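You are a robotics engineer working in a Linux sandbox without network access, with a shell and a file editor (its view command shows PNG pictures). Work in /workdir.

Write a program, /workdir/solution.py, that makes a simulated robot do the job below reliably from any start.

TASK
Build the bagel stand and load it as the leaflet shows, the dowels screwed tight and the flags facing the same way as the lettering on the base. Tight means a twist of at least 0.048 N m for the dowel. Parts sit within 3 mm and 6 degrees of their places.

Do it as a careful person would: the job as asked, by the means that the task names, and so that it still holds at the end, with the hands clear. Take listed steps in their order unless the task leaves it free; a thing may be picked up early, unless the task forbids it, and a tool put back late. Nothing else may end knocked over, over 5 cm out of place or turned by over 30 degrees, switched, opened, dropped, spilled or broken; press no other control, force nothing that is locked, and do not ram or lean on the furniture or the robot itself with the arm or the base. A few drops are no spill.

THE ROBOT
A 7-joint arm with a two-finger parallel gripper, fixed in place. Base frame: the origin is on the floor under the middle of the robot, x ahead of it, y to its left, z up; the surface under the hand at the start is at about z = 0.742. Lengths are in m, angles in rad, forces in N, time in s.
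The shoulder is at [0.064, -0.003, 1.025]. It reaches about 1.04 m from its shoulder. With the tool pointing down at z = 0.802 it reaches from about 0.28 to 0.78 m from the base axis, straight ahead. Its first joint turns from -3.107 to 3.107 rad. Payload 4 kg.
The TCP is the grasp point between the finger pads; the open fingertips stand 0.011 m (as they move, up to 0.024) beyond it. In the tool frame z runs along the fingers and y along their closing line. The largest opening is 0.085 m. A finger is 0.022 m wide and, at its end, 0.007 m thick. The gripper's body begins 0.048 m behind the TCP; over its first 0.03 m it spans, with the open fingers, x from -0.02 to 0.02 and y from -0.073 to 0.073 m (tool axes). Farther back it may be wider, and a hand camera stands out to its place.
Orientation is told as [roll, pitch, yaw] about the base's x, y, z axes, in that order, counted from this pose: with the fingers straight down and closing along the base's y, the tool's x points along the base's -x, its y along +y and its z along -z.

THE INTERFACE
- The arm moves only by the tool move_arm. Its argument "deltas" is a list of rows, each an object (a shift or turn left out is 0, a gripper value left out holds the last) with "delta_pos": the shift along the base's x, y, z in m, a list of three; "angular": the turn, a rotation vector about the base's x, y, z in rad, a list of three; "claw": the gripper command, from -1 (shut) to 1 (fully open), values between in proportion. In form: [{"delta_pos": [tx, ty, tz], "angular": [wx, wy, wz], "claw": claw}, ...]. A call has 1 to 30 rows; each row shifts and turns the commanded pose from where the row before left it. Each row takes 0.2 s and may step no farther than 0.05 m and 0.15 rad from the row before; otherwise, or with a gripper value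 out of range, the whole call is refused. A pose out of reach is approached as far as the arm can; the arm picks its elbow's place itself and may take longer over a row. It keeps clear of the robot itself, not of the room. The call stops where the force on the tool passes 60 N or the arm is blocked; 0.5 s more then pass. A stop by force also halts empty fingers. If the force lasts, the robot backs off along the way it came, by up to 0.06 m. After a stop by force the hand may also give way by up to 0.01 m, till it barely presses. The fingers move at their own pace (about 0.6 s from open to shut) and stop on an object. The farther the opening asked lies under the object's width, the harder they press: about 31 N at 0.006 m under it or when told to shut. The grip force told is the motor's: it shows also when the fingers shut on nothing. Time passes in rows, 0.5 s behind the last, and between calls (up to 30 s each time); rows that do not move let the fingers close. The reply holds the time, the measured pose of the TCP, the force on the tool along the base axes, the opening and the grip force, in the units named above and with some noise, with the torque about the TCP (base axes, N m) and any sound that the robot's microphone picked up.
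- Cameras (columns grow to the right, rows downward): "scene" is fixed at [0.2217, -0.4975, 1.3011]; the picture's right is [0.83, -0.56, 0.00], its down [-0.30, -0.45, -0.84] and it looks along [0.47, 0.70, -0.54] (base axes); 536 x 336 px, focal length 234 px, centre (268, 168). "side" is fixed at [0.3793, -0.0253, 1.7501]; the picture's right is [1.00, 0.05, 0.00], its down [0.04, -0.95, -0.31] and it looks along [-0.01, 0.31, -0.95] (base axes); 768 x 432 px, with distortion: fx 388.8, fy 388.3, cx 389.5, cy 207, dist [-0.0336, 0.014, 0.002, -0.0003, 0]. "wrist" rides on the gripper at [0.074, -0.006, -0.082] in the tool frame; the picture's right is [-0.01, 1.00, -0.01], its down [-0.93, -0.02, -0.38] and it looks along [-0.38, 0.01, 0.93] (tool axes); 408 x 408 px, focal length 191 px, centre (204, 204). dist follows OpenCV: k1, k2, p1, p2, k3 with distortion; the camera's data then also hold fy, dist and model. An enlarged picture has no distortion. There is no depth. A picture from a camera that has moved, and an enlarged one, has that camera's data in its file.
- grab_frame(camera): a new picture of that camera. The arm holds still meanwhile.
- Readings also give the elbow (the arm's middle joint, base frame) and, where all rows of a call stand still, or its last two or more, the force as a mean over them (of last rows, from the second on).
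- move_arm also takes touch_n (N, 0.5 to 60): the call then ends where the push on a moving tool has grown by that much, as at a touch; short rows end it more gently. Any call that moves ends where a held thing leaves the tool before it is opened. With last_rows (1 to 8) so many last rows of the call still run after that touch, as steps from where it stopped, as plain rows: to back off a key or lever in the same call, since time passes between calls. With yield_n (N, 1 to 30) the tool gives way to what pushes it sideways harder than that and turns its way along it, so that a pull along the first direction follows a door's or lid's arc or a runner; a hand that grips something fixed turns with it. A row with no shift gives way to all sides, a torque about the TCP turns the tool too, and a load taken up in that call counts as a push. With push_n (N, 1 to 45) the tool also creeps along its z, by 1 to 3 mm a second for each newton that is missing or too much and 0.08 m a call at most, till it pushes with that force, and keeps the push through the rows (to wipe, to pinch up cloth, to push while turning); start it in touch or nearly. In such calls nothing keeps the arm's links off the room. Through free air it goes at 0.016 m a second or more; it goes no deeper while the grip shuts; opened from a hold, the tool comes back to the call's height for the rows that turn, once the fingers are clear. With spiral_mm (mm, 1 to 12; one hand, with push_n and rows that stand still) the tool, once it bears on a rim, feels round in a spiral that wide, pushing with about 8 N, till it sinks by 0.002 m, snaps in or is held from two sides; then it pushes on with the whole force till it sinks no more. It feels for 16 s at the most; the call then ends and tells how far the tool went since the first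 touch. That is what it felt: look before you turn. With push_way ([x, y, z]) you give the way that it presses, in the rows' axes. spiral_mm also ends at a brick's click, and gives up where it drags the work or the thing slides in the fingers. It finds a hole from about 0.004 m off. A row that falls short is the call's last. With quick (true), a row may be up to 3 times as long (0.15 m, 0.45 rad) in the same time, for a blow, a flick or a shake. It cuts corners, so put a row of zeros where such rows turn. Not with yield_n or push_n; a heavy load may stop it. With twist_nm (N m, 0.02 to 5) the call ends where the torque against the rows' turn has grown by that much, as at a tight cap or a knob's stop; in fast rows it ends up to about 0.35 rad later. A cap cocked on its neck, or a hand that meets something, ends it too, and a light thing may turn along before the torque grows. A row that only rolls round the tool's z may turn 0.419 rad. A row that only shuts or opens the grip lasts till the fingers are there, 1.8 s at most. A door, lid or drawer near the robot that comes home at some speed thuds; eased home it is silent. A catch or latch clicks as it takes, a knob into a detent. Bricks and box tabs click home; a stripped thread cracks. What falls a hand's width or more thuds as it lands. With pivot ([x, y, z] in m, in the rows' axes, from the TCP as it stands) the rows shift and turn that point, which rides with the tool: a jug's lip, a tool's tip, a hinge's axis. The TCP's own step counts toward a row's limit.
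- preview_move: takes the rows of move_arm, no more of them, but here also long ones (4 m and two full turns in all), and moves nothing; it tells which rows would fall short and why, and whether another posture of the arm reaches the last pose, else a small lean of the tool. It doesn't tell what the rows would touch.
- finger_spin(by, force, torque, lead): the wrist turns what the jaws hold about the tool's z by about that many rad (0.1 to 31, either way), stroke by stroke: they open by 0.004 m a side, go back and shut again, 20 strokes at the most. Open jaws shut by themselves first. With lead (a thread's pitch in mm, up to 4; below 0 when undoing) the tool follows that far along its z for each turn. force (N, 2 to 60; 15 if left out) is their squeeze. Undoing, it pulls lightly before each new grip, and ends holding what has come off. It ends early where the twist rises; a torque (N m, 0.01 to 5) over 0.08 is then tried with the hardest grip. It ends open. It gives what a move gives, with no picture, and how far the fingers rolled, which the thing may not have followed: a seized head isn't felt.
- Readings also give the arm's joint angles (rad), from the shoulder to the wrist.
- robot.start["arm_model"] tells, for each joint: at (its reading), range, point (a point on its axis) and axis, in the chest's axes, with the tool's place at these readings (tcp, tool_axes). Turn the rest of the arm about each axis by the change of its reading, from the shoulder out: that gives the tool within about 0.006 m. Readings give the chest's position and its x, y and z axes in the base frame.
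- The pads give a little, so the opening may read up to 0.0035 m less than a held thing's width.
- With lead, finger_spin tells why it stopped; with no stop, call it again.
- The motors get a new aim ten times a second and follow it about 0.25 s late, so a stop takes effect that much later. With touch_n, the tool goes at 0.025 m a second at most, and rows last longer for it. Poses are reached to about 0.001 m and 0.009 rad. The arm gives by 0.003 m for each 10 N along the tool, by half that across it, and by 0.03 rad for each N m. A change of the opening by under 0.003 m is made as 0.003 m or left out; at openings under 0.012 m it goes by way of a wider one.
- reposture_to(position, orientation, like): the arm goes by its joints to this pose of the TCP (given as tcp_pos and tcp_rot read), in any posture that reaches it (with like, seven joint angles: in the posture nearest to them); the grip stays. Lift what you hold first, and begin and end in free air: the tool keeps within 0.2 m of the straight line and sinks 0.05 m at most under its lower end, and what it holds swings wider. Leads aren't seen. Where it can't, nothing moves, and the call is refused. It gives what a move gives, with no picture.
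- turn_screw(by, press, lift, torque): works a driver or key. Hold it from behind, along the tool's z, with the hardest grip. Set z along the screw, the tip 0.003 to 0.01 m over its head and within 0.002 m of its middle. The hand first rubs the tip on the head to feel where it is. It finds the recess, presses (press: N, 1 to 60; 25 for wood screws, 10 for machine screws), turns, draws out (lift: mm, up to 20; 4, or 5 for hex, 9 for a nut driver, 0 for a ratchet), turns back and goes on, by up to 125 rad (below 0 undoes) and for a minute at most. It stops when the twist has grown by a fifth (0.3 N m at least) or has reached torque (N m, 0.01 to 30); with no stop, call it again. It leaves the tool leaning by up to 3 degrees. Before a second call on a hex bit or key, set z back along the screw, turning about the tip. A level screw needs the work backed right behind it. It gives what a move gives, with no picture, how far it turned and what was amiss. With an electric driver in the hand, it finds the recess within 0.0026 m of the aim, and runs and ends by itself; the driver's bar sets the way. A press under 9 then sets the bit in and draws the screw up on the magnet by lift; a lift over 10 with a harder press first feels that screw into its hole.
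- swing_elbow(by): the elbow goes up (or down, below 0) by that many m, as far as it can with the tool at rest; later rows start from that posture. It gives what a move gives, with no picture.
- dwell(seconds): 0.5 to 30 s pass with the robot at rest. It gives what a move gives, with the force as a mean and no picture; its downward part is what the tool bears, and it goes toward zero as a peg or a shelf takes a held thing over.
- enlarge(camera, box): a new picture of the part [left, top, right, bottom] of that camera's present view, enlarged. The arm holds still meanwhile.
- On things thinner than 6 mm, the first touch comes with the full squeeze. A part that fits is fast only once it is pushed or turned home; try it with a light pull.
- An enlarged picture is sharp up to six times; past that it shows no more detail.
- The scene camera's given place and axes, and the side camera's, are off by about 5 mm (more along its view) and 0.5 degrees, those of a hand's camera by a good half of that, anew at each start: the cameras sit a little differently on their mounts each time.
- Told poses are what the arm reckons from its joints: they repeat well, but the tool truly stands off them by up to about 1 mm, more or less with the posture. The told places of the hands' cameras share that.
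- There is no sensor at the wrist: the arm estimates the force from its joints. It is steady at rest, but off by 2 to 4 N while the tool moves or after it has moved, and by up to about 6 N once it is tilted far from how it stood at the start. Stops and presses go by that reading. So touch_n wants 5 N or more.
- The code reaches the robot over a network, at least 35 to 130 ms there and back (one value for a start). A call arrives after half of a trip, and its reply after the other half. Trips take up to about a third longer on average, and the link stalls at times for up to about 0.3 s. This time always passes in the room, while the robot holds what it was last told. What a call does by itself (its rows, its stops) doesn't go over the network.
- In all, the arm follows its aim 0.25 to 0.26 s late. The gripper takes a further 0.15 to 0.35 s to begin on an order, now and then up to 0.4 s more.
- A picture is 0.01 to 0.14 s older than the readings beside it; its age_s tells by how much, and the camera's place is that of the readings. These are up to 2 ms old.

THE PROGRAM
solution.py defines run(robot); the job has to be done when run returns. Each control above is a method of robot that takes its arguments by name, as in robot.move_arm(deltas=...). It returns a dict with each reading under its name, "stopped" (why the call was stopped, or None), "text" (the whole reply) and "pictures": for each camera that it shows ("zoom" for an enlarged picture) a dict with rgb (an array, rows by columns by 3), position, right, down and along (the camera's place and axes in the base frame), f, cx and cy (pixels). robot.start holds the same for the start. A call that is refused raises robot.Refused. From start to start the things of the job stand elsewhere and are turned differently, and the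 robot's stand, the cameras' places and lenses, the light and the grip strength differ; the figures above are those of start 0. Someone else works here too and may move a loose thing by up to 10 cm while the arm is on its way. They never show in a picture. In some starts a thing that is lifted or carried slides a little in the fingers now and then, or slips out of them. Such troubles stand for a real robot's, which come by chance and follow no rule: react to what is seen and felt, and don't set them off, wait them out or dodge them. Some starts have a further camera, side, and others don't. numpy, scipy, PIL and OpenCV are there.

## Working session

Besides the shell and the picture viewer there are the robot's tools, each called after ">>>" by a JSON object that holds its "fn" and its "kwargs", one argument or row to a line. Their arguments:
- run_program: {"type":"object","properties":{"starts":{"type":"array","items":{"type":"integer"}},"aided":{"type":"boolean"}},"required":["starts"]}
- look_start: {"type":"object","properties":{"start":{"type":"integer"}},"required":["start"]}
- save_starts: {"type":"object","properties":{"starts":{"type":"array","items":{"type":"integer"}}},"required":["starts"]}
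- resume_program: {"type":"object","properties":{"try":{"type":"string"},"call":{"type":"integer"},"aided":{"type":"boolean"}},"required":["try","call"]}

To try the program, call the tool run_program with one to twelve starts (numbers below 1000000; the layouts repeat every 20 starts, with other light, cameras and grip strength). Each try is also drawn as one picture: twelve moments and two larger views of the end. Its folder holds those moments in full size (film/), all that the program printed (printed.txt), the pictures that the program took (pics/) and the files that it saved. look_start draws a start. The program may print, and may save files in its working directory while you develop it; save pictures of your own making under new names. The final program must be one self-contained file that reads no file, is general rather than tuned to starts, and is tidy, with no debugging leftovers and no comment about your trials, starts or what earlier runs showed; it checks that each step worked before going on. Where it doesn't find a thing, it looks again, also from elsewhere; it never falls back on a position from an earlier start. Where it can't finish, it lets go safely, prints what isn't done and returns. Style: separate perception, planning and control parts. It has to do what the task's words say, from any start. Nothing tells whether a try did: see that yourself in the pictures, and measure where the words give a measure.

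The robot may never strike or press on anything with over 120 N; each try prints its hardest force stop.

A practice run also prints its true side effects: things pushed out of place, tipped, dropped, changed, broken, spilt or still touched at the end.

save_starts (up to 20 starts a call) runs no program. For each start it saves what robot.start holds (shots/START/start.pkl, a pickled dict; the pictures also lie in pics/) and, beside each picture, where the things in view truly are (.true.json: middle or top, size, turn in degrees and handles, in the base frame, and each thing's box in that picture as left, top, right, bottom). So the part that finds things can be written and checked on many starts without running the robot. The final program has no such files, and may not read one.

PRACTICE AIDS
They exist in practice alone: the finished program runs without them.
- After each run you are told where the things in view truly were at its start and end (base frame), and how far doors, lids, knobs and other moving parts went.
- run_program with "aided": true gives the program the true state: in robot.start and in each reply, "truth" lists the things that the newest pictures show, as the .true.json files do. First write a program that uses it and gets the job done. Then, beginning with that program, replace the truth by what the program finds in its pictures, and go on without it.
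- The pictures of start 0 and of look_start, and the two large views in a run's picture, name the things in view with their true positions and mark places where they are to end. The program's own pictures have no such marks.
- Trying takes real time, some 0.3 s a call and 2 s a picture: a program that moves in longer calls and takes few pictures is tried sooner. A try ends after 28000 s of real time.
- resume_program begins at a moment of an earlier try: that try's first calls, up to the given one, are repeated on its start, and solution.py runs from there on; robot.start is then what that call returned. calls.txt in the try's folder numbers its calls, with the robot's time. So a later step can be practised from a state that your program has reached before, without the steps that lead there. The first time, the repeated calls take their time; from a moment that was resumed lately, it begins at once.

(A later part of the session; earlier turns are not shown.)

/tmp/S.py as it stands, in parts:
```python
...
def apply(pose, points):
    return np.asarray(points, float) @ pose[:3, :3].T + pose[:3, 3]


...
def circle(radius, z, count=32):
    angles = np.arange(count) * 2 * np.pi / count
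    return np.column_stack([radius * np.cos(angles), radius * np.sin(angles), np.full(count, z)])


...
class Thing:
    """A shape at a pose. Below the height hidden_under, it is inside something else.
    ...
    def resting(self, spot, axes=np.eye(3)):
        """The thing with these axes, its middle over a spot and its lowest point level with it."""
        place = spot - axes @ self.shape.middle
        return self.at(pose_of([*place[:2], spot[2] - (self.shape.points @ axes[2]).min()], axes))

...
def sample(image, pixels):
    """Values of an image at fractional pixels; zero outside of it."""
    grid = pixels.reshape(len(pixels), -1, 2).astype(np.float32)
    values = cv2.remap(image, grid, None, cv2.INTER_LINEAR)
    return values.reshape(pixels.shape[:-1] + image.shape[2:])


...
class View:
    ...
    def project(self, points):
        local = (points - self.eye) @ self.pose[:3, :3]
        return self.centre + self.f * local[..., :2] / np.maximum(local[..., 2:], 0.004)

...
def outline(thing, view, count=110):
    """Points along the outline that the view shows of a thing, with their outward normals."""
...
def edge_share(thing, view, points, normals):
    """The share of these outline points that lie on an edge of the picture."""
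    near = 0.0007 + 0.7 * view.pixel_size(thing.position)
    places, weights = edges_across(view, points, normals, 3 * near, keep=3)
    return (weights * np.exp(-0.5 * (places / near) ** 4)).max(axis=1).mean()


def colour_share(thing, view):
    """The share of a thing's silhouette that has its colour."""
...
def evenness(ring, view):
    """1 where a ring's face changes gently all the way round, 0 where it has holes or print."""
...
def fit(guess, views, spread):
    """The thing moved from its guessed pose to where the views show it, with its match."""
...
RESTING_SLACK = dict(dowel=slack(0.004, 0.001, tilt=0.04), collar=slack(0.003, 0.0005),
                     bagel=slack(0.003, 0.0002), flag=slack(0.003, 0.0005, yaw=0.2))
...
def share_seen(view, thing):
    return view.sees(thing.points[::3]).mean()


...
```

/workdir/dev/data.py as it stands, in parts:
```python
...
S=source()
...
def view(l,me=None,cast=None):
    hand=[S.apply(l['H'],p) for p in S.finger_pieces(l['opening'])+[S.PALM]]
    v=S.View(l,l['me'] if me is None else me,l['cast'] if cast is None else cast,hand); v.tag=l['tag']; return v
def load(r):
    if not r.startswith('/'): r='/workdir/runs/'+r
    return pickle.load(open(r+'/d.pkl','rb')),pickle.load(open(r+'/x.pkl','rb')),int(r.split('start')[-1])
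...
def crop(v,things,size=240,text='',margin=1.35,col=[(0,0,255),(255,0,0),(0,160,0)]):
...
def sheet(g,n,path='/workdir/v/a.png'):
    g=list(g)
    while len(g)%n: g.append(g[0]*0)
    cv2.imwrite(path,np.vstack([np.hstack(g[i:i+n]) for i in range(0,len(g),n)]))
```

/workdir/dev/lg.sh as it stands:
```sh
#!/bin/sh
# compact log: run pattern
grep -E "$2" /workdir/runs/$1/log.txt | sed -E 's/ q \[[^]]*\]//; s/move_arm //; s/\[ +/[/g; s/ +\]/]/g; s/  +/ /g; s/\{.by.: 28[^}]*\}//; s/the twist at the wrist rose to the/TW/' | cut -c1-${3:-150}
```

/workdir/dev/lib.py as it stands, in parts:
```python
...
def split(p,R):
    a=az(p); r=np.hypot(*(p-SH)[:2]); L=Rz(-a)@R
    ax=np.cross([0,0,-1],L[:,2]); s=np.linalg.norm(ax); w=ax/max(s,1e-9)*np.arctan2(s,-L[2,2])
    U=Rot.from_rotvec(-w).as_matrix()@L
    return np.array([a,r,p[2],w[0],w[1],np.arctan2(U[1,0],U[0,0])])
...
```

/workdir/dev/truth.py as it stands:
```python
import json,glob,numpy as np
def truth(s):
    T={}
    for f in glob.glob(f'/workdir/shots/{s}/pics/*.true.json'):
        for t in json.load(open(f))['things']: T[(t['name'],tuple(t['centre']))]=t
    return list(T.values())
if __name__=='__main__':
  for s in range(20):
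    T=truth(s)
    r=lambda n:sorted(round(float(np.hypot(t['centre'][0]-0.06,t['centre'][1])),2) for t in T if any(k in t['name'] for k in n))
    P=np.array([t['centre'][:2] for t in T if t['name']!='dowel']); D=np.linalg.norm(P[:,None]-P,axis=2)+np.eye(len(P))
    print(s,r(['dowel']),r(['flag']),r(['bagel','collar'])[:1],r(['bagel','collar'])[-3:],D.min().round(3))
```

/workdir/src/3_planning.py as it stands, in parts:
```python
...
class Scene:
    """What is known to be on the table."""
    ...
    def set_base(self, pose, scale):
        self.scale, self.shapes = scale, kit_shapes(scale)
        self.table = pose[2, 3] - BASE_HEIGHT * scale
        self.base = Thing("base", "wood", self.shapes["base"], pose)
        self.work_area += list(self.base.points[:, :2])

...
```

View /workdir/runs/053_start68/film.png

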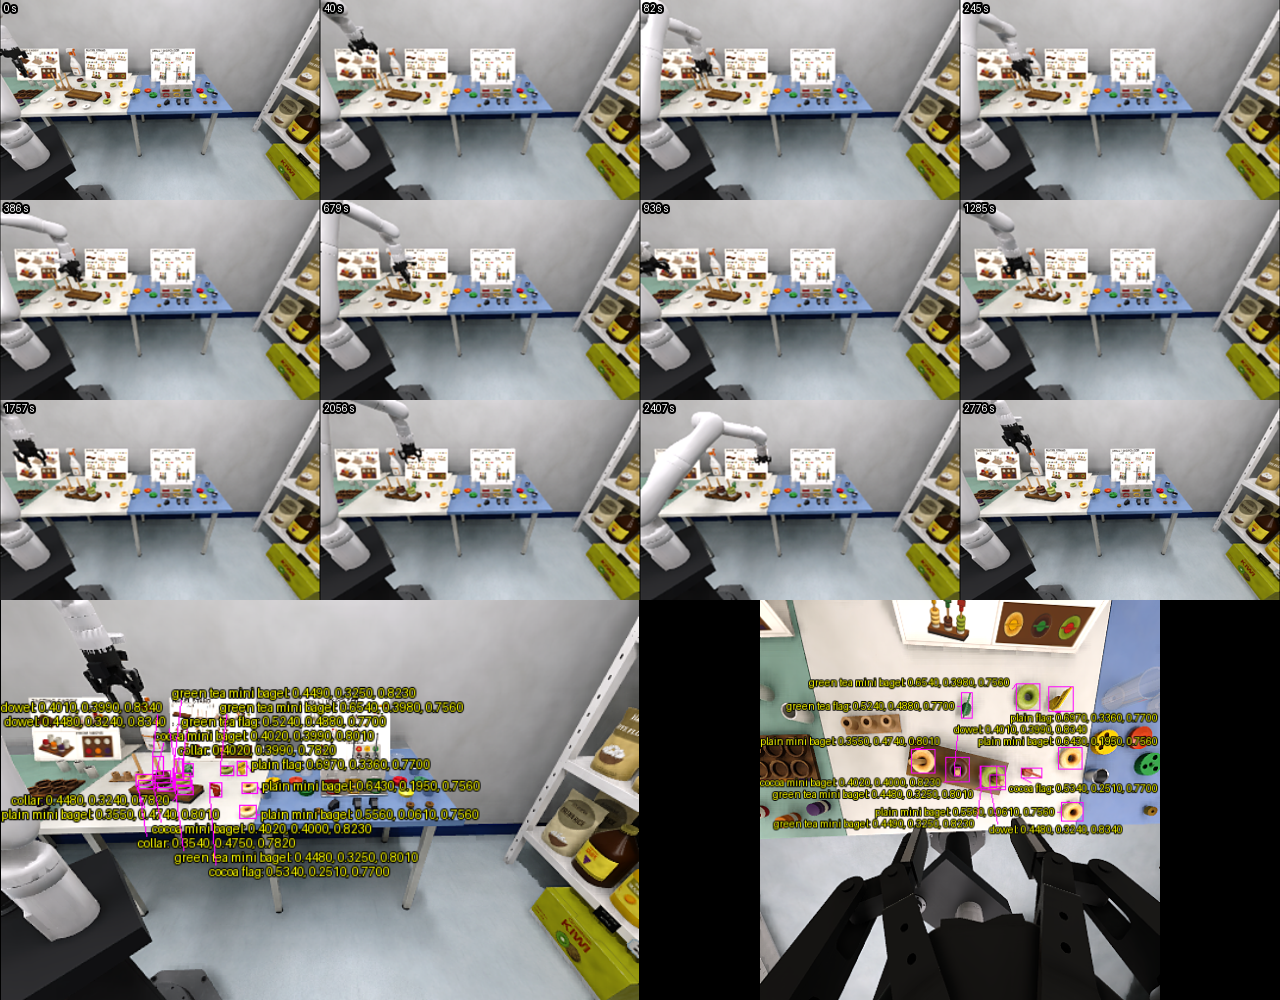

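```bash
cd /workdir && sed -n 1,420p src/4_control.py
```

```text
# ========================================================================= control

DOWN_AXES = np.diag([-1.0, 1.0, -1.0])
ATTEMPTS = 6
TIGHTENING_TORQUE = 0.07
SOFT_GRIP, LEAST_FIRM_GRIP = 0.8, 3.0
# Misfits, in tolerances: those that get a part straightened at each look, and the most that
# measuring errors can explain.
NOTABLE_MISFITS, MOST_MISFIT = (0.65, 0.75, 0.9), 1.5
# How far a part is aimed off, ahead and sideways, at each try to get it into place.
FEELING_AIMS = 0.002 * np.array([(0, 0), (0, 0), (1, 0), (-1, 0), (0, 0), (0, 1), (0, -1), (0, 0),
                                 (2, 0), (-2, 0), (0, 0)])
# How far past its entry a part is lowered by feel, and how far it must get to count as entered.
ENTRY_DEPTHS = dict(dowel=(0.012, 0.005), collar=(0.018, 0.014), bagel=(0.018, 0.014),
                    flag=(0.022, 0.007))
SURVEY_SHIFTS = 0, 0.15, -0.15
# Bearings from that of the base, and distances from the shoulder.
SEARCH_SPOTS = (0, 0.5), (0, 0.72), (0.45, 0.6), (-0.45, 0.6), (0.8, 0.6), (-0.8, 0.6)
# The hand's roll, lean and height over the base.
CALIBRATION_STATIONS = (2, 0, 0.18), (0, 0.5, 0.2), (-2, 0, 0.18), (-1, 0.3, 0.22), (1, 0.3, 0.22)


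class Setback(Exception):
    """A step went wrong in a way that another attempt may mend."""


class Arm:
    """Moves the arm and the gripper, and keeps their latest readings."""

    def __init__(self, robot, reach):
        self.robot, self.reach, self.state = robot, reach, robot.start

    @property
    def pose(self):
        axes = Rotation.from_euler("xyz", self.state["tcp_rot"]).as_matrix() @ DOWN_AXES
        return pose_of(self.state["tcp_pos"], axes)

    @property
    def opening(self):
        return self.state["opening"]

    @property
    def squeeze(self):
        return self.state["finger_force"]

    @property
    def posture(self):
        return np.array(self.state["joint angles"])

    def mean_squeeze(self, level):
        """The grip force, averaged till it is clear on which side of a level it lies."""
        readings = [self.squeeze]
        while len(readings) < 6 and abs(np.mean(readings) - level) * len(readings) < 0.65:
            self.state = self.robot.dwell(seconds=0.5)
            readings.append(self.squeeze)
        return np.mean(readings)

    def is_at(self, goal, distance, angle):
        return is_near(self.pose, goal, distance, angle)

    def follow(self, way, **options):
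        """Go through closely spaced poses. Tells whether nothing stopped the arm."""
        rows = [dict(delta_pos=(b - a)[:3, 3].tolist(),
                     angular=turn_vector(b[:3, :3] @ a[:3, :3].T).tolist())
                for a, b in itertools.pairwise([self.pose, *way, way[-1]])]
        for first in range(0, len(rows), 30):
            self.state = self.robot.move_arm(deltas=rows[first:first + 30], **options)
            if self.state["stopped"]:
                return False
        return True

    def slide(self, goal, step=0.02, **options):
        return self.follow(line_between(self.pose, goal, step, 0.1), **options)

    def take_posture(self, posture):
        """Go there by the joints or, where that is refused, along the same way in rows."""
        pose = self.reach.tool_pose(posture)
        angles = Rotation.from_matrix(pose[:3, :3] @ DOWN_AXES).as_euler("xyz")
        try:
            self.state = self.robot.reposture_to(
                position=pose[:3, 3].tolist(), orientation=angles.tolist(), like=posture.tolist())
        except self.robot.Refused:
            way = map(self.reach.tool_pose, postures_between(self.posture, posture, 0.06))
            return self.follow([step for leg in itertools.pairwise([self.pose, *way])
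                                for step in line_between(*leg, 0.03, 0.1)])
        return not self.state["stopped"]

    def swing(self, postures):
        return all(self.take_posture(posture)
                   for leg in itertools.pairwise([self.posture, *postures])
                   for posture in postures_between(*leg, 1.2))

    def travel(self, route, goal):
        return ((self.is_at(route.lifted, 0.003, 1) or self.slide(route.lifted, 0.03))
                and self.swing(route.postures[1:])
                and (self.is_at(goal, 0.003, 0.02) or self.slide(goal, 0.03)))

    def rise(self, height, step=0.02):
        return self.slide(shifted(self.pose, height * UP), step)

    def settle(self, goal):
        """Take out what is left of the error after a move. Tiny steps overshoot, so are halved."""
        if not self.is_at(goal, 0.001, 0.01):
            self.slide(goal)
        if not self.is_at(goal, 0.0005, 0.005):
            self.slide(shifted(goal, (self.pose - goal)[:3, 3] / 2))

    def set_opening(self, width):
        claw = float(np.clip(2 * width / MAX_OPENING - 1, -1, 1))
        self.state = self.robot.move_arm(deltas=[dict(claw=claw)] * 2)
        if self.state["stopped"]:
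            self.state = self.robot.move_arm(deltas=[dict(claw=claw)] * 2)

    def screw_in(self):
        """Spin what stands between the fingers. Tells whether it took the tightening torque."""
        self.state = self.robot.finger_spin(by=28, force=15, torque=TIGHTENING_TORQUE,
                                            lead=THREAD_LEAD_MM)
        return "torque asked" in (self.state["stopped"] or "")


class Camera:
    """Takes enlarged pictures with the hand's camera and returns them as views."""

    def __init__(self, robot, arm):
        self.robot, self.arm = robot, arm
        picture = robot.grab_frame(camera="wrist")["pictures"]["wrist"]
        self.mount = inverse(arm.pose) @ told_pose(picture)
        self.f, self.size = picture["f"], min(picture["rgb"].shape[:2])
        self.centre = np.array([picture["cx"], picture["cy"]])
        self.mount_error, self.cast = np.eye(4), None

    def _enlarge(self, left, top, side):
        box = [int(left), int(top), int(left) + int(side), int(top) + int(side)]
        picture = self.robot.enlarge(camera="wrist", box=box)["pictures"]["zoom"]
        hand = [apply(self.arm.pose, piece) for piece in finger_pieces(self.arm.opening) + [PALM]]
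        cast = paper_colour(picture["rgb"]) if self.cast is None else self.cast
        return View(picture, self.mount_error, cast, hand)

    def wide(self):
        """Two views that cover what the camera sees beyond the fingers."""
        side = int(0.68 * self.size)
        return [self._enlarge(left, 0, side) for left in (0, self.size - side)]

    def close_up(self, points, margin):
        """A view that just holds these points and a margin round them."""
        local = apply(inverse(self.arm.pose @ self.mount @ self.mount_error), points).reshape(-1, 3)
        depth = np.maximum(local[:, 2:], 0.02)
        low, high = [np.clip(self.centre + self.f * pick((local[:, :2] + side) / depth, axis=0),
                             0, self.size) for pick, side in ((np.min, -margin), (np.max, margin))]
        side = np.clip(np.max(high - low), self.size / 6, 0.9 * self.size)
        return self._enlarge(*np.clip((low + high - side) / 2, 0, self.size - side), side)


class Pilot:
    """Takes the hand and its camera from place to place, clear of what is on the table."""

    def __init__(self, robot):
        self.scene, self.reach = Scene(), Reach(robot.start)
        self.arm = Arm(robot, self.reach)
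        self.camera = Camera(robot, self.arm)
        self.planner = Planner(self.scene, self.reach, self.camera.mount)

    def go(self, goal, load=None):
        """Travel through free air; a load is given in the tool frame."""
        arm = self.arm
        if not arm.travel(self.planner.route(arm.pose, arm.posture, goal, arm.opening, load), goal):
            raise Setback(f"the arm stopped on its way ({arm.state['stopped']})")
        if not arm.is_at(goal, 0.004, 0.03):
            self.reach.failed.append(goal)
            raise Setback("a pose is out of reach")

    def look_at(self, points, margin, slant, **options):
        """Go where the camera sees these points well, and take a view of them."""
        pose = self.planner.viewpoint(points[::len(points) // 24 + 1], slant, self.arm.pose,
                                      self.arm.opening, **options)
        if pose is None:
            raise Setback("there is no place to look from")
        self.go(pose)
        return self.camera.close_up(points, margin)

    def look_around(self, points, margin, slant, count=2, **options):
        """Views of these points from directions well apart."""
        views = []

        def side_cost(side):
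            used = np.array([bearing(view.eye - points.mean(axis=0)) for view in views])
            return 3 * np.sum(np.abs(np.abs(wrap(side - used)) - (1.7 if count == 2 else 2.0)))

        for _ in range(count):
            views.append(self.look_at(points, margin, slant, side_cost=side_cost, **options))
        return views

    def hover(self, azimuth, far=False):
        """Go high over the near or the far part of the table."""
        radius, height, pitch = (0.68, 0.42, 0.1) if far else (0.55, 0.46, -0.25)
        azimuth = min(azimuth, MOST_AZIMUTH - 0.07)
        eye = self.reach.spot(azimuth, radius, self.scene.table + height)
        self.go(self.planner.camera_at(eye, azimuth, pitch))


class Scout:
    """Looks for things, and keeps the scene up to date with what it sees."""

    def __init__(self, pilot):
        self.pilot, self.scene, self.reach = pilot, pilot.scene, pilot.reach
        self.camera, self.planner = pilot.camera, pilot.planner
        self.ahead = self.reach.azimuth(pilot.arm.pose[:3, 3])

    def sight_holes(self, base_pose, scale, doubt):
        sightings = []
        for number, hole in enumerate(hole_places(base_pose, scale)):
            view = self.camera.close_up(hole, doubt + 0.008)
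            pixel = find_insert(view, hole, doubt)
            if pixel is not None:
                sightings.append((view, number, pixel))
        return sightings

    def search_base(self):
        """A rough pose of the bare base and sightings of its three holes."""
        for offset in (0, -0.6, 0.6, -0.3, 0.3, -1.0, 1.0):
            self.pilot.hover(self.ahead + offset)
            views = self.camera.wide()
            for guess in base_candidates(views, views[0].eye, TABLE_GUESS, base_shape(), 0.55):
                sightings = self.sight_holes(guess.pose, 1.0, 0.028)
                if len(sightings) == 3:
                    return guess.pose, sightings
        raise Setback("the base is nowhere to be seen")

    def measure_base(self):
        """Locate the base and calibrate the camera, by the holes as seen from several sides."""
        guess, sightings = self.search_base()
        pose, scale, _, _ = calibrate(sightings, guess)
        azimuth = self.reach.azimuth(pose[:3, 3])
        for count, (roll, lean, height) in enumerate(CALIBRATION_STATIONS, 1):
            over = pose[:3, 3] + height * UP - 0.08 * lean * toward(azimuth + roll)
            self.pilot.go(pose_of(over, hand_axes(azimuth + roll, lean)))
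            sightings += self.sight_holes(pose, scale, 0.018)
            pose, scale, mount_error, miss = calibrate(sightings, guess)
            if miss > 0.0015:
                raise Setback("the views of the base's holes disagree")
            self.camera.mount_error = mount_error
            if count >= 3 and len(sightings) >= 14 - count:
                self.scene.set_base(pose, scale)
                self.ahead = azimuth
                return
        raise Setback("the base's holes are seen too seldom")

    def track_base(self, views):
        """Make sure that the stand is where it was, or else locate it anew."""
        scene, known = self.scene, self.scene.base
        seen = refine(known, [view.without(scene.fitted) for view in views], BASE_SLACK)
        if seen.match > FAIR_MATCH and np.abs(seen.points - known.points).max() < 0.004:
            return
        guesses = base_candidates(views, known.position, scene.table, known.shape, 0.25)
        seen = max([seen] + [refine(guess, views, BASE_SLACK) for guess in guesses],
                   key=lambda base: base.match - level_distance(base.pose, known.pose))
        seen = fit(seen, self.pilot.look_around(seen.points, 0.02, 0.3), BASE_SLACK / 2)
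        if seen.match < 0.35:
            raise Setback("the stand is nowhere to be seen")
        reversed_ends = seen.pose[:3, 0] @ known.pose[:3, 0] < 0
        scene.set_base(seen.spun(np.pi * reversed_ends).pose, scene.scale)

    def find_parts(self, views, middle, radius, doubted):
        """Bring the scene's loose parts round a point into line with these views.

        Doubted parts are kept only if they are seen again. Parts in new places are strays.
        """
        scene, before = self.scene, self.scene.loose
        views = [view.without(scene.fitted + scene.strays) for view in views]
        scene.loose = [old for old in before
                       if old.stray or not (old in doubted or is_gone(old, views))]
        chart = TableMap(views, middle, radius)
        found = [thing for part in kit_parts(scene.shapes)
                 if scene.missing(part) and (part.kind != "dowel" or len(views) > 1)
                 for thing in find_standing(chart, part, scene.table)
                 if distance_outside(scene.base.points[:, :2], thing.middle[None]) > 0]
        for part in found:
            if scene.stages and not part.hidden_under:
                part.stray = not any(overlap(part, old) for old in before)
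        scene.note(found + [refine(old, views, RESTING_SLACK[old.kind])
                            for old in doubted if not old.stray])

    def survey(self, shift=0.0):
        """Look over the whole table and note the loose parts anew. Returns the views."""
        views = []
        for offset, far in ((-0.55, False), (-0.3, True), (0.3, True), (0.55, False), (0, False)):
            self.pilot.hover(self.ahead + shift + offset, far)
            views += self.camera.wide()
        if self.camera.cast is None:
            self.camera.cast = np.median([view.cast for view in views], axis=0)
            for view in views:
                view.cast = self.camera.cast
        self.track_base(views)
        self.find_parts(views, self.scene.base.position, 0.6, self.scene.loose)
        return views

    def read_leaflet(self):
        for shift in SURVEY_SHIFTS:
            readings = [leaflet for view in self.survey(shift)
                        for leaflet in read_leaflets(view, self.scene.table)]
            if readings:
                leaflet = max(readings, key=lambda leaflet: leaflet.match)
                self.scene.board, self.scene.stages = leaflet.board, job_stages(leaflet)
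                return
        raise Setback("the leaflet is nowhere to be seen")

    def find_front(self):
        """Turn the base's frame so that the lettered side is its front."""
        base, scores = self.scene.base, {}
        for side in (1, -1):
            face, outward = side_face(base, side), bearing(side * base.pose[:3, 1])
            view = self.pilot.look_at(face[::23, ::20].reshape(-1, 3), 0.012, 0.55, distance=0.36,
                                      side_cost=lambda side: 4 * abs(wrap(side - outward)))
            scores[side] = lettering_score(view, face)
        if scores[1] > scores[-1]:
            self.scene.base = base.spun(np.pi)

    def find_stray(self, views, part, spot, reach):
        scene = self.scene
        return find_tumbled(views, part, scene.base, scene.fitted + scene.loose, spot, reach)

    def examine(self, guess):
        """Look at a stray from three sides, and note how it lies if it is there."""
        scene = self.scene
        scene.forget(guess)
        with scene.assuming(guess):
            views = self.pilot.look_around(guess.points, 0.04, 0.55, 3)
        reach = 0.025 + np.ptp(guess.points, axis=0).max() / 2
        seen = self.find_stray(views, guess, guess.middle, reach)
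        seen = levelled(right_way_round(seen, views), (scene.table, scene.base.position[2]))
        scene.note([replace(seen, stray=True)])

    def search(self, spot):
        """Look round a spot for the parts that aren't accounted for, however they lie."""
        scene, spot = self.scene, np.append(spot[:2], self.scene.table)
        views = self.pilot.look_around(spot[None], 0.2, 0.45, 3, distance=0.42)
        for part in scene.unaccounted:
            guesses = sorted((self.find_stray(views, part, spot + shift, 0.1)
                              for shift in corners((-0.1, 0.1), (-0.1, 0.1), (0,))),
                             key=lambda guess: -guess.match)
            for guess in spread_out(guesses, 2, 0.03):
                if guess.match > 0.4 and alike(part, scene.unaccounted):
                    self.examine(guess)

    def round_up(self):
        """Look closely at strays and doubtful parts, and search for those not accounted for."""
        scene = self.scene
        for part in [part for part in scene.loose if part.stray or part.match < SURE_MATCH]:
            with suppress(Setback):
                self.revisit(part)
        spots = [] if scene.last_handled is None else [scene.last_handled]
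        spots += [self.reach.spot(self.ahead + aside, radius, 0) for aside, radius in SEARCH_SPOTS]
        for spot in spots:
            if scene.unaccounted:
                with suppress(Setback):
                    self.search(spot)

    def revisit(self, known):
        """Look closely at where a part was last seen."""
        if known.stray:
            self.examine(known)
            return
        if known.kind == "dowel":
            views = self.pilot.look_around(known.points, 0.05, 0.6)
        else:
            views = [self.pilot.look_at(known.points, 0.1, 0.25, distance=0.33)]
        doubted = [old for old in self.scene.loose if overlap(old, known)]
        self.find_parts(views, known.middle, 0.16, doubted)

    def parts_for(self, steps):
        """Pairs of one of these steps and a part for it, each freshly looked at in its turn."""
        scene = self.scene
        needed = {part: step for step in reversed(steps) for part in alike(step, scene.loose)}
        for known, step in sorted(needed.items(), key=lambda pair: self.planner.rank(pair[0])):
            self.revisit(known)
            for part in alike(step, scene.loose):
                if norm(part.middle - known.middle) < (0.06 if part.stray else 0.02):
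                    scene.work_area.append(part.position[:2])
                    yield step, part

    def inspect(self, step):
        """The step's part as two views show it on the stand, or None if it isn't there."""
        seat, post = self.scene.seat(step), self.scene.post(step.post)
        with self.scene.assuming(seat):
            views = self.pilot.look_around(np.vstack([seat.points, post.position]), 0.02, 0.6)
        seen = fit_seated(seat, post, views)
        return seen if seen.match > FAIR_MATCH else None


class Fitter:
    """Takes parts in the hand and fits them to the stand."""

    def __init__(self, pilot):
        self.pilot, self.scene, self.reach = pilot, pilot.scene, pilot.reach
        self.arm, self.camera, self.planner = pilot.arm, pilot.camera, pilot.planner
        self.taken = None  # the part in the hand, where it was before
        self.grip = None

    @property
    def load(self):
        """The part in the hand, in the tool frame."""
        return replace(self.taken, pose=inverse(self.grip.hand), hidden_under=0.0)

    @property
    def held(self):
        return self.load.at(self.arm.pose @ self.load.pose)

    def holds(self):
        return (abs(self.arm.opening - self.grip.width) < 0.0025 + 0.12 * self.grip.width
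                and (self.taken.kind == "bagel" or self.arm.squeeze > LEAST_FIRM_GRIP))

    def squeeze_softly(self, width):
        """Close on soft food a little farther each time, till the grip just carries it.

        The jaws take no small steps, and they drive hard where they stall a millimetre short of
        their order. So each try starts from a wider opening and aims barely under the last.
        """
        opening = 0.99 * width
```

```bash
cd /workdir && cat dev/data.py dev/t30.py dev/mk.sh; cat dev/harness.py 2>/dev/null | head -150; ls dev
```

```text
import glob,pickle,sys,numpy as np,types,os
sys.path.insert(0,'/workdir/dev')
from truth import truth
def source(files='/workdir/src/[1-4]_*.py'):
    m=types.ModuleType('S'); sys.modules['S']=m
    txt=''.join(open(f).read() for f in sorted(glob.glob(files)))
    open('/tmp/S.py','w').write(txt)
    exec(compile(txt,'/tmp/S.py','exec'),m.__dict__); return m
S=source()
RUNS=sorted(glob.glob('/workdir/runs/01[789]_start*'),key=lambda r:int(r.split('start')[-1])%20)
def view(l,me=None,cast=None):
    hand=[S.apply(l['H'],p) for p in S.finger_pieces(l['opening'])+[S.PALM]]
    v=S.View(l,l['me'] if me is None else me,l['cast'] if cast is None else cast,hand); v.tag=l['tag']; return v
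def load(r):
    if not r.startswith('/'): r='/workdir/runs/'+r
    return pickle.load(open(r+'/d.pkl','rb')),pickle.load(open(r+'/x.pkl','rb')),int(r.split('start')[-1])
NAMES={'collar':('collar','white'),'dowel':('dowel','beech'),'plain mini bagel':('bagel','golden'),'cocoa mini bagel':('bagel','brown'),'green tea mini bagel':('bagel','lime'),'plain flag':('flag','yellow'),'cocoa flag':('flag','red'),'green tea flag':('flag','green')}
import cv2
def crop(v,things,size=240,text='',margin=1.35,col=[(0,0,255),(255,0,0),(0,160,0)]):
    p=v.project(things[0].points); c=(p.min(0)+p.max(0))/2; h=np.ptp(p,axis=0).max()*margin/2
    if h>204: c,h=np.array([203.5,203.5]),204
    k=size/(2*h)
    M=np.array([[k,0,-(c[0]-h)*k],[0,k,-(c[1]-h)*k]])
    im=cv2.warpAffine(np.clip(v.picture['rgb']/v.cast,0,255).astype(np.uint8)[:,:,::-1].copy(),M,(size,size),flags=cv2.INTER_CUBIC)
    for t,cl in zip(things,col*9):
        pts=S.outline(t,v)[0]
        for q in v.project(pts): cv2.circle(im,tuple(np.round((q-c+h)*k*4).astype(int).tolist()),3,cl,-1,cv2.LINE_AA,2)
    cv2.putText(im,text,(2,12),0,0.42,(255,0,0),1); return im
def sheet(g,n,path='/workdir/v/a.png'):
    g=list(g)
    while len(g)%n: g.append(g[0]*0)
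    cv2.imwrite(path,np.vstack([np.hstack(g[i:i+n]) for i in range(0,len(g),n)]))
# regression: survey detection on logged runs, and refit of logged fits
import sys,os; sys.path.insert(0,'/workdir/dev')
import data; from data import *
if os.environ.get('SRC'): S=data.S=source(os.environ['SRC']+'/[1-4]_*.py')
from collections import defaultdict
St=defaultdict(list)
for r in sys.argv[1:]:
    L,x,s=load(r); sc=S.Scene(); sc.set_base(x['pose'],x['scale']); V=[view(l,x['me'],L[-1]['cast']) for l in L if l['tag']=='survey'][:10]
    lf=max((q for v in V for q in S.read_leaflets(v,sc.table)),key=lambda q:q.match); sc.board=lf.board
    ch=S.TableMap(V,sc.base.position,0.6)
    sc.note([t for p in S.kit_parts(sc.shapes) for t in S.find_standing(ch,p,sc.table) if S.distance_outside(sc.base.points[:,:2],t.middle[None])>0])
    T=truth(s); bad=[(t.colour,round(t.match,2)) for t in sc.loose if not any(NAMES[u['name']]==(t.kind,t.colour) and np.linalg.norm(t.middle[:2]-u['centre'][:2])<0.008 for u in T)]
    print(r,len(sc.loose),bad,'base %.2f'%S.refine(sc.base,V,S.BASE_SLACK).match)
    for t in sc.loose: St['survey',t.kind].append((t.match,0))
    seen=set()
    for f in x.get('fits',[]):
        if f['tag'] in('grasp','sight_entry','tighten','measure_load','inspect') and f['kind'] in('dowel','flag') and f['call'] not in seen and not (f['tag']=='inspect' and f['hid']>sc.base.position[2]+0.002):
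            seen.add(f['call']); g=S.Thing(f['kind'],f['colour'],sc.shapes[f['kind']],f['guess'],0,f['hid']); vs=[view(L[i]) for i in f['views']]
            t=S.fit_held(g,vs[0],L[f['views'][0]]['H']) if f['tag']=='measure_load' else S.fit(g,vs,f['spread'])
            St[f['tag'],f['kind']].append((t.match,1e3*np.abs(t.points-g.points).max()))
for k,v in St.items(): v=np.array(v); print(k,len(v),np.percentile(v[:,0],[0,10,50]).round(2),np.percentile(v[:,1],[50,90,100]).round(1))
#!/bin/sh
cd /workdir; cat src/[1-4]_*.py dev/harness.py "$@" > solution.py; python3 -c "import ast;ast.parse(open('solution.py').read())"


# ---- dev harness
import pickle, time, inspect, sys, traceback, zlib, base64
LOG=[]; EXTRA={}; FITS=[]; NOTES=[]; CALLS=[0]; JOB=[]; OUT=open('log.txt','w'); STATES={}
np.set_printoptions(precision=4,suppress=True,linewidth=200)
def log(*a): print('[%d]'%CALLS[0],*a,file=OUT,flush=True)
def note(*a): log('NOTE',*a); NOTES.append('[%d] '%CALLS[0]+' '.join(map(str,a)))
METHODS={n:c for c in (Pilot,Scout,Fitter,Job) for n,f in c.__dict__.items() if inspect.isfunction(f) and n[0]!='_'}
def where(n=3):
    f=sys._getframe(2); o=[]
    while f:
        nm=f.f_code.co_name
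        if nm in METHODS and nm not in('look_at','look_around','advance','persist','run','prepare','go','hover'): o.append(nm)
        f=f.f_back
    return '<'.join(o[:n])
class Spy:
    def __init__(s,r): s.r=r; s.start=r.start; s.Refused=r.Refused; s.truth=r.start.get('truth')
    def __getattr__(s,n):
        def call(**k):
            try: o=getattr(s.r,n)(**k)
            except s.Refused as e: (log if n=='reposture_to' else note)('REFUSED',n,str(e)[:30]); raise
            CALLS[0]+=1; s.truth=o.get('truth')
            if 'tcp_pos' in o:
                short=[x for x in o if 'reach' in x]; snd=[(x,o[x]) for x in o if 'sound' in x or 'heard' in x]
                log(n,where(1),len(k.get('deltas',[])),{a:b for a,b in k.items() if a!='deltas'} or '','t%.0f'%o['clock'],np.array(o['tcp_pos']),'F',np.round(o['force'],1),'op %.4f %.1fN'%(o['opening'],o['finger_force']),'q',np.round(o['joint angles'],1),o['stopped'] or '',short or '',snd or '',o.get('fingers rolled',''))
                if short or snd or (o['stopped'] and n!='finger_spin' and where(1)!='thread_on'): note(where(1),(o['stopped'] or '')[:40],short and 'SHORT' or '',snd or '')
            return o
        return call
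_enl=Camera._enlarge
def _enlarge(self,*a):
    v=_enl(self,*a); v.index=len(LOG)
    LOG.append(dict(v.picture,tag=where(1),H=self.arm.pose,opening=self.arm.opening,me=self.mount_error,cast=v.cast,truth=self.robot.truth,call=CALLS[0]))
    log('pic',v.index,where(1)); return v
Camera._enlarge=_enlarge
_fit=fit
def fit(g,views,spread):
    t=_fit(g,views,spread); w=where(1)
    if w not in('find_parts','find_stray'):
        FITS.append(dict(tag=w,kind=g.kind,colour=g.colour,guess=g.pose,pose=t.pose,match=t.match,hid=g.hidden_under,views=[v.index for v in views],spread=spread,call=CALLS[0]))
        log('fit',w,g.kind,g.colour,'m %.2f'%t.match,'d',((t.position-g.position)*1e3).round(1),'rot',np.degrees(turn_vector(t.pose[:3,:3]@g.pose[:3,:3].T)).round(1),t.position)
    return t
def traced(name):
    f=getattr(METHODS[name],name)
    def g(self,*a,**k):
        try: r=f(self,*a,**k)
        except Setback as e:
            if not hasattr(e,'seen'): e.seen=1; note('SETBACK',name,e)
            raise
        if name=='grasp': log('CHOSE',a[0].kind,a[0].colour,a[0].position,'m %.2f tilt %.2f'%(a[0].match,tilt_of(a[0].pose)),'lean %.2f w %.3f op %.3f skew %.1f'%(a[1].lean,a[1].width,a[1].opening,a[1].skew))
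        if name=='examine': log('STRAYS',[(t.colour,'%.2f'%t.match,t.middle.round(3).tolist(),round(np.degrees(tilt_of(t.pose)))) for t in self.scene.strays])
        if name=='rearrange': note('REARRANGE',a[0].kind,r)
        if name=='straighten': note('STRAIGHTEN',a[0].kind,'%.2f'%self.scene.misfit(*a))
        if name=='inspect' and r: log('MISFIT',a[0],'%.2f'%self.scene.misfit(a[0],r))
        if name=='survey': log('LOOSE',[(t.colour,round(t.match,2)) for t in self.scene.loose])
        if name=='squeeze_softly': log('SOFT %.4f %.1f'%(self.arm.opening,self.arm.squeeze))
        if name=='sight_entry': log('entry',None if r is None else ((r-self.scene.entry(a[0]))*1e3).round(1))
        if name in('prepare','advance'):
            sc=self.scene; STATES[CALLS[0]]=dict(pose=sc.base.pose,scale=sc.scale,me=self.pilot.camera.mount_error,cast=self.pilot.camera.cast,stages=[[tuple(vars(s).values()) for s in st] for st in sc.stages],done=[tuple(vars(s).values()) for s in sc.done],
                loose=[(t.kind,t.colour,t.pose,t.match,t.hidden_under) for t in sc.loose],fix=[tuple(vars(s).values()) for s in sc.board],cups=[tuple(vars(s).values()) for s in sc.cups],area=list(sc.work_area)); log('STATE saved',len(sc.done))
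        return r
    setattr(METHODS[name],name,g)
for _n in METHODS: traced(_n)
_init=Job.__init__
def __init(self,r): _init(self,r); JOB.append(self)
Job.__init__=__init
def restore(j,blob):
    d=pickle.loads(zlib.decompress(base64.b64decode(blob))); sc=j.scene; sc.set_base(d['pose'],d['scale']); j.pilot.camera.mount_error=d['me']; j.pilot.camera.cast=d['cast']; j.scout.ahead=j.pilot.reach.azimuth(sc.base.position)
    sc.stages=[[Step(*s) for s in st] for st in d['stages']]; sc.done=[Step(*s) for s in d['done']]; sc.loose=[Thing(k,c,sc.shapes[k],p,m,h) for k,c,p,m,h in d['loose']]
    sc.board=[Solid(*s) for s in d['fix'][-2:]]; sc.cups=[Solid(*s) for s in d['cups']]; sc.work_area=d['area']
run2=run
def run(robot):
    t0=time.process_time()
    try: run2(Spy(robot))
    except Exception: note('CRASH',traceback.format_exc()[-500:])
    finally:
        j=JOB[-1]
        if j.scene.base: EXTRA.update(pose=j.scene.base.pose,scale=j.scene.scale,table=j.scene.table,seats=[(str(s),s.kind,s.colour,j.scene.seat(s).pose) for st in j.scene.stages for s in st])
        EXTRA.update(me=j.pilot.camera.mount_error,mount=j.pilot.camera.mount,start={k:v for k,v in robot.start.items() if k!='pictures'},fits=FITS,states=STATES,notes=NOTES)
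        pickle.dump(LOG,open('d.pkl','wb')); pickle.dump(EXTRA,open('x.pkl','wb'))
        print('done',len(j.scene.done) if j.scene else None,'cpu %.0f'%(time.process_time()-t0),'; '.join(NOTES)[-500:])
c1.py
cal.py
col.py
data.py
drop1.py
drop2.py
e1.py
e2.py
e3.py
e4.py
e5.py
e6.py
e7.py
e8.py
e9.py
ed.py
fits.py
force_skew.py
harness.py
lg.sh
lib.py
lint.py
m.py
md.py
mk.sh
mont.py
only_dc.py
only_dowels.py
only_flags.py
pics.py
res.py
seg.sh
t1.py
t10.py
t11.py
t12.py
t13.py
t14.py
t15.py
t16.py
t17.py
t18.py
t19.py
t2.py
t20.py
t21.py
t22.py
t23.py
t24.py
t25.py
t26.py
t27.py
t28.py
t29.py
t3.py
t30.py
t31.py
t32.py
t33.py
t34.py
t35.py
t36.py
t37.py
t38.py
t39.py
t4.py
t40.py
t5.py
t6.py
t7.py
t8.py
t9.py
tr.py
truth.py
```

```bash
cd /workdir && cat > dev/t41.py <<'E'
import sys; sys.path.insert(0,'/workdir/dev')
from data import *
L,x,s=load('053_start68'); sc=S.Scene(); sc.set_base(x['pose'],x['scale'])
cast=L[-1]['cast']; print(cast)
g=[]
for p in [(0.643,0.195),(0.556,0.061),(0.2247,0.3897)]:
    t=S.Thing('bagel','golden',sc.shapes['bagel'],np.eye(4)).resting(np.array([*p,sc.table]))
    n=0
    for l in L:
        if l['tag'] not in('survey','revisit','examine','grasp'): continue
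        v=view(l,x['me'],cast)
        if S.share_seen(v,t)<0.9: continue
        f=S.fit(t,[v],S.RESTING_SLACK['bagel'])
        pts,nr,seen=S.outline(f,v)
        crest=S.apply(f.pose,S.circle(0.02,0.011))
        hsv=[S.sample(c,v.project(crest)) for c in v.hsv]
        txt='%d e%.2f c%.2f v%.2f'%(l['call'],S.edge_share(f,v,pts,nr),S.colour_share(f,v),S.evenness(f,v))
        print(p,l['tag'],txt,[np.percentile(c,[10,50,90]).round(2) for c in hsv])
        g.append(crop(v,[f],200,txt,1.8)); n+=1
        if n==6: break
sheet(g,6)
E
python3 dev/t41.py; dev/lg.sh 053_start68 'LOOSE' 500 | head -3
```

```text
[1.0021122 1.0035899 0.9728334]
(0.643, 0.195) survey 21 e0.56 c0.56 v1.00 [array([55.74, 57.88, 59.28]), array([0.22, 0.31, 0.37]), array([0.99, 1.  , 1.  ])]
(0.643, 0.195) survey 22 e0.63 c0.82 v1.00 [array([47.13, 51.68, 56.34]), array([0.3 , 0.36, 0.42]), array([0.99, 1.  , 1.  ])]
(0.643, 0.195) survey 31 e0.50 c0.82 v1.00 [array([44.35, 48.49, 52.39]), array([0.33, 0.38, 0.48]), array([0.99, 1.  , 1.  ])]
(0.643, 0.195) survey 34 e0.63 c0.46 v1.00 [array([58.39, 59.32, 59.83]), array([0.17, 0.26, 0.33]), array([1., 1., 1.])]
(0.643, 0.195) survey 171 e0.54 c0.42 v1.00 [array([57.83, 58.8 , 59.59]), array([0.2 , 0.3 , 0.35]), array([1., 1., 1.])]
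(0.643, 0.195) survey 172 e0.57 c0.65 v1.00 [array([52.61, 56.45, 58.7 ]), array([0.26, 0.32, 0.39]), array([0.99, 1.  , 1.  ])]
(0.556, 0.061) survey 21 e0.59 c0.50 v1.00 [array([58.51, 59.2 , 59.52]), array([0.22, 0.25, 0.29]), array([1., 1., 1.])]
(0.556, 0.061) survey 22 e0.65 c0.92 v1.00 [array([53.27, 55.49, 56.96]), array([0.27, 0.3 , 0.34]), array([1., 1., 1.])]
(0.556, 0.061) survey 34 e0.68 c0.41 v1.00 [array([58.83, 59.33, 60.3 ]), array([0.18, 0.22, 0.3 ]), array([0.99, 1.  , 1.  ])]
(0.556, 0.061) survey 171 e0.61 c0.36 v1.00 [array([58.53, 59.34, 59.76]), array([0.2 , 0.22, 0.26]), array([1., 1., 1.])]
(0.556, 0.061) survey 172 e0.66 c0.60 v1.00 [array([57.52, 58.69, 59.39]), array([0.24, 0.27, 0.31]), array([1., 1., 1.])]
(0.556, 0.061) survey 184 e0.67 c0.52 v1.00 [array([57.03, 58.56, 59.5 ]), array([0.23, 0.28, 0.34]), array([0.99, 1.  , 1.  ])]
(0.2247, 0.3897) survey 30 e0.55 c0.58 v1.00 [array([56.81, 58.6 , 59.26]), array([0.24, 0.28, 0.31]), array([1., 1., 1.])]
(0.2247, 0.3897) survey 31 e0.55 c0.97 v1.00 [array([41.36, 46.27, 50.75]), array([0.33, 0.37, 0.41]), array([0.99, 1.  , 1.  ])]
(0.2247, 0.3897) survey 33 e0.50 c0.98 v1.00 [array([41.96, 45.25, 47.38]), array([0.39, 0.41, 0.46]), array([0.99, 1.  , 1.  ])]
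(0.2247, 0.3897) survey 34 e0.56 c0.65 v1.00 [array([54.42, 58.01, 59.17]), array([0.27, 0.33, 0.37]), array([0.99, 1.  , 1.  ])]
(0.2247, 0.3897) survey 171 e0.82 c0.84 v1.00 [array([41.86, 45.98, 52.  ]), array([0.34, 0.44, 0.51]), array([0.99, 0.99, 1.  ])]
(0.2247, 0.3897) survey 180 e0.63 c0.85 v1.00 [array([50.59, 55.  , 57.73]), array([0.27, 0.32, 0.36]), array([1., 1., 1.])]
[34] LOOSE [('beech', 1.0), ('lime', 1.0), ('beech', 1.0), ('brown', 0.99), ('beech', 0.99), ('lime', 0.99), ('lime', 0.97), ('red', 0.97), ('white', 0.96), ('green', 0.94), ('brown', 0.9), ('white', 0.89), ('yellow', 0.87), ('white', 0.67), ('golden', 0.56)]
[184] LOOSE [('lime', 1.0), ('lime', 1.0), ('brown', 1.0), ('red', 0.97), ('brown', 0.97), ('lime', 0.95), ('green', 0.95), ('white', 0.95), ('white', 0.88), ('yellow', 0.85), ('golden', 0.72), ('white', 0.63)]
[680] LOOSE [('lime', 0.97), ('red', 0.96), ('green', 0.94), ('yellow', 0.88), ('golden', 0.65)]
```

View /workdir/v/a.png

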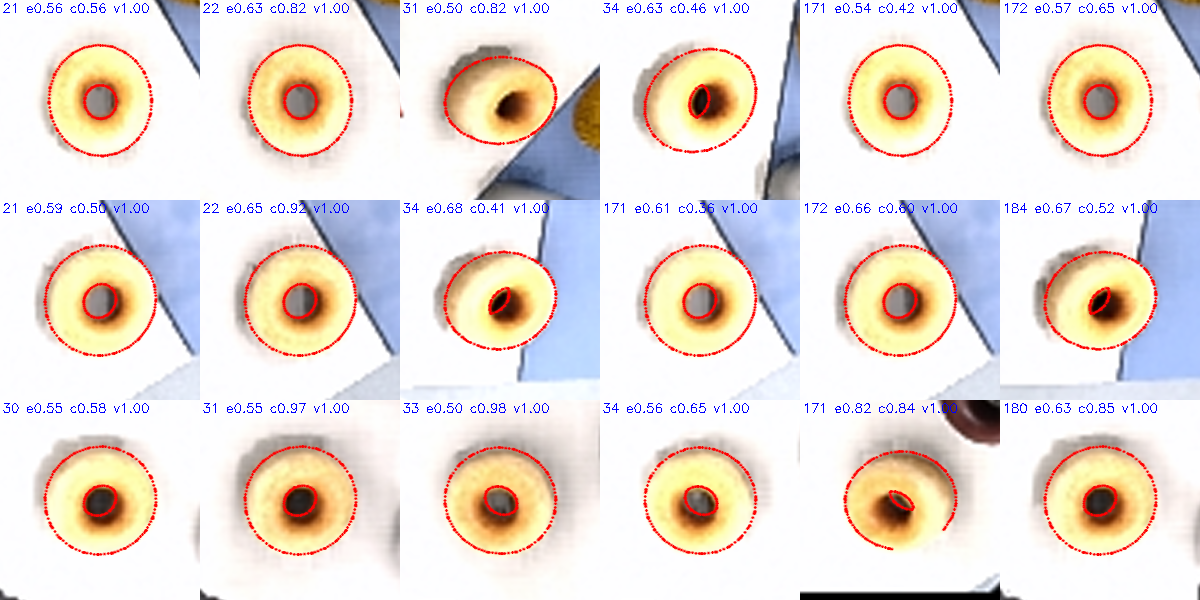

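```bash
cd /workdir && cat > dev/t42.py <<'E'
import sys,glob,os,pickle,numpy as np
rows=[]
for d in glob.glob('/workdir/shots/*/start.pkl'):
    s=int(d.split('/')[-2]); st=pickle.load(open(d,'rb')); r=st['pictures']['wrist']['rgb'][:230]
    m=r.min(2); rows.append((s,(m>=250).mean(),np.percentile(m,[75,90,98]),np.median(r[m>=np.percentile(m,80)],axis=0)))
for r in sorted(rows,key=lambda r:(-r[1],-r[2][1])): print(r[0],'%.3f'%r[1],r[2],r[3])
E
python3 dev/t42.py | awk 'NR<=8 || NR>36'; python3 - <<'E'
import pickle,numpy as np
L=pickle.load(open('/workdir/runs/053_start68/d.pkl','rb'))
for l in L[:130:3]:
    m=l['rgb'].min(2); print(l['call'],l['tag'],'f%d'%l['f'],'mean %.0f'%l['rgb'].mean(),'burnt %.2f'%(m>=250).mean(),np.percentile(m,[50,90]))
E
```

```text
38 0.154 [238. 253. 255.] [255. 255. 254.]
33 0.125 [191. 253. 255.] [255. 254. 255.]
13 0.098 [213. 249. 255.] [249. 255. 255.]
1 0.091 [222. 249. 255.] [255. 254. 249.]
19 0.081 [213. 247. 253.] [247. 254. 251.]
31 0.071 [169. 222. 255.] [221. 237. 231.]
16 0.057 [212. 245. 254.] [250. 255. 245.]
27 0.055 [181. 191. 255.] [197. 197. 190.]
28 0.000 [184. 195. 202.] [197. 203. 196.]
0 0.000 [174. 193. 206.] [202. 201. 193.]
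57 0.000 [181. 191. 205.] [198. 190. 198.]
18 0.000 [166. 191. 206.] [205. 191. 194.]
15 0.000 [175. 187. 199.] [197. 205. 187.]
3 0.000 [175. 186. 201.] [193. 186. 190.]
6 0.000 [175. 184. 195.] [184. 202. 211.]
39 0.000 [159. 177. 192.] [186. 184. 177.]
32 0.000 [151. 176. 187.] [219. 193. 176.]
46 0.000 [155. 165. 182.] [164. 173. 181.]
12 0.000 [138. 158. 231.] [158. 197. 178.]
22 0.000 [130. 140. 174.] [139. 152. 176.]
3 search_base f235 mean 194 burnt 0.29 [193. 255.]
6 sight_holes f960 mean 167 burnt 0.12 [100. 254.]
10 sight_holes f960 mean 149 burnt 0.02 [ 90. 220.]
14 sight_holes f960 mean 137 burnt 0.00 [ 76. 206.]
18 sight_holes f960 mean 117 burnt 0.00 [ 54. 193.]
22 survey f235 mean 180 burnt 0.11 [170. 250.]
27 survey f235 mean 183 burnt 0.29 [167. 255.]
31 survey f235 mean 179 burnt 0.10 [197. 249.]
36 find_front f960 mean 150 burnt 0.10 [ 71. 250.]
44 revisit f553 mean 224 burnt 0.50 [249. 255.]
55 measure_load f725 mean 100 burnt 0.01 [ 72. 221.]
74 inspect f837 mean 172 burnt 0.12 [122. 251.]
84 grasp f960 mean 171 burnt 0.33 [125. 255.]
105 tighten f870 mean 154 burnt 0.17 [105. 254.]
117 revisit f463 mean 192 burnt 0.03 [211. 239.]
135 line_up f633 mean 125 burnt 0.18 [ 62. 255.]
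157 inspect f759 mean 193 burnt 0.15 [226. 253.]
165 grasp f859 mean 215 burnt 0.00 [203. 242.]
174 survey f235 mean 216 burnt 0.50 [250. 255.]
178 survey f235 mean 196 burnt 0.45 [237. 255.]
183 survey f235 mean 203 burnt 0.45 [245. 255.]
191 examine f796 mean 245 burnt 0.80 [254. 255.]
197 revisit f518 mean 195 burnt 0.33 [214. 255.]
204 search f415 mean 177 burnt 0.27 [198. 255.]
210 examine f806 mean 208 burnt 0.44 [246. 255.]
216 search f398 mean 173 burnt 0.08 [198. 248.]
222 search f388 mean 187 burnt 0.23 [228. 254.]
231 examine f837 mean 184 burnt 0.39 [207. 255.]
237 examine f816 mean 205 burnt 0.34 [239. 255.]
244 search f418 mean 187 burnt 0.36 [216. 255.]
251 examine f894 mean 203 burnt 0.30 [231. 255.]
258 search f424 mean 190 burnt 0.04 [200. 244.]
264 examine f796 mean 217 burnt 0.38 [214. 255.]
270 examine f768 mean 178 burnt 0.13 [147. 254.]
277 search f373 mean 182 burnt 0.19 [182. 255.]
283 search f368 mean 202 burnt 0.19 [180. 255.]
289 examine f906 mean 240 burnt 0.37 [245. 255.]
303 measure_load f577 mean 178 burnt 0.22 [200. 255.]
318 revisit f502 mean 202 burnt 0.43 [229. 255.]
333 measure_load f582 mean 175 burnt 0.15 [197. 254.]
346 revisit f494 mean 203 burnt 0.45 [244. 255.]
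361 measure_load f582 mean 168 burnt 0.31 [175. 255.]
377 examine f837 mean 207 burnt 0.00 [224. 235.]
384 revisit f502 mean 197 burnt 0.42 [229. 255.]
```

>>> {"fn": "save_starts", "kwargs": {
  "starts": [1000,1001,1002,1003,1004,1005,1006,1007,1008,1009,1010,1011,1012,1013,1014,1015,1016,1017,1018,1019]
}}

```text
shots/1000: start.pkl, pics/000_scene.true.json, pics/000_wrist.true.json, pics/000_side.true.json
shots/1001: start.pkl, pics/000_scene.true.json, pics/000_wrist.true.json, pics/000_side.true.json
shots/1002: start.pkl, pics/000_scene.true.json, pics/000_wrist.true.json, pics/000_side.true.json
shots/1003: start.pkl, pics/000_scene.true.json, pics/000_wrist.true.json, pics/000_side.true.json
shots/1004: start.pkl, pics/000_scene.true.json, pics/000_wrist.true.json, pics/000_side.true.json
shots/1005: start.pkl, pics/000_scene.true.json, pics/000_wrist.true.json, pics/000_side.true.json
shots/1006: start.pkl, pics/000_scene.true.json, pics/000_wrist.true.json, pics/000_side.true.json
shots/1007: start.pkl, pics/000_scene.true.json, pics/000_wrist.true.json, pics/000_side.true.json
shots/1008: start.pkl, pics/000_scene.true.json, pics/000_wrist.true.json, pics/000_side.true.json
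shots/1009: start.pkl, pics/000_scene.true.json, pics/000_wrist.true.json, pics/000_side.true.json
shots/1010: start.pkl, pics/000_scene.true.json, pics/000_wrist.true.json, pics/000_side.true.json
shots/1011: start.pkl, pics/000_scene.true.json, pics/000_wrist.true.json, pics/000_side.true.json
shots/1012: start.pkl, pics/000_scene.true.json, pics/000_wrist.true.json, pics/000_side.true.json
shots/1013: start.pkl, pics/000_scene.true.json, pics/000_wrist.true.json, pics/000_side.true.json
shots/1014: start.pkl, pics/000_scene.true.json, pics/000_wrist.true.json, pics/000_side.true.json
shots/1015: start.pkl, pics/000_scene.true.json, pics/000_wrist.true.json, pics/000_side.true.json
shots/1016: start.pkl, pics/000_scene.true.json, pics/000_wrist.true.json, pics/000_side.true.json
shots/1017: start.pkl, pics/000_scene.true.json, pics/000_wrist.true.json, pics/000_side.true.json
shots/1018: start.pkl, pics/000_scene.true.json, pics/000_wrist.true.json, pics/000_side.true.json
shots/1019: start.pkl, pics/000_scene.true.json, pics/000_wrist.true.json, pics/000_side.true.json
```

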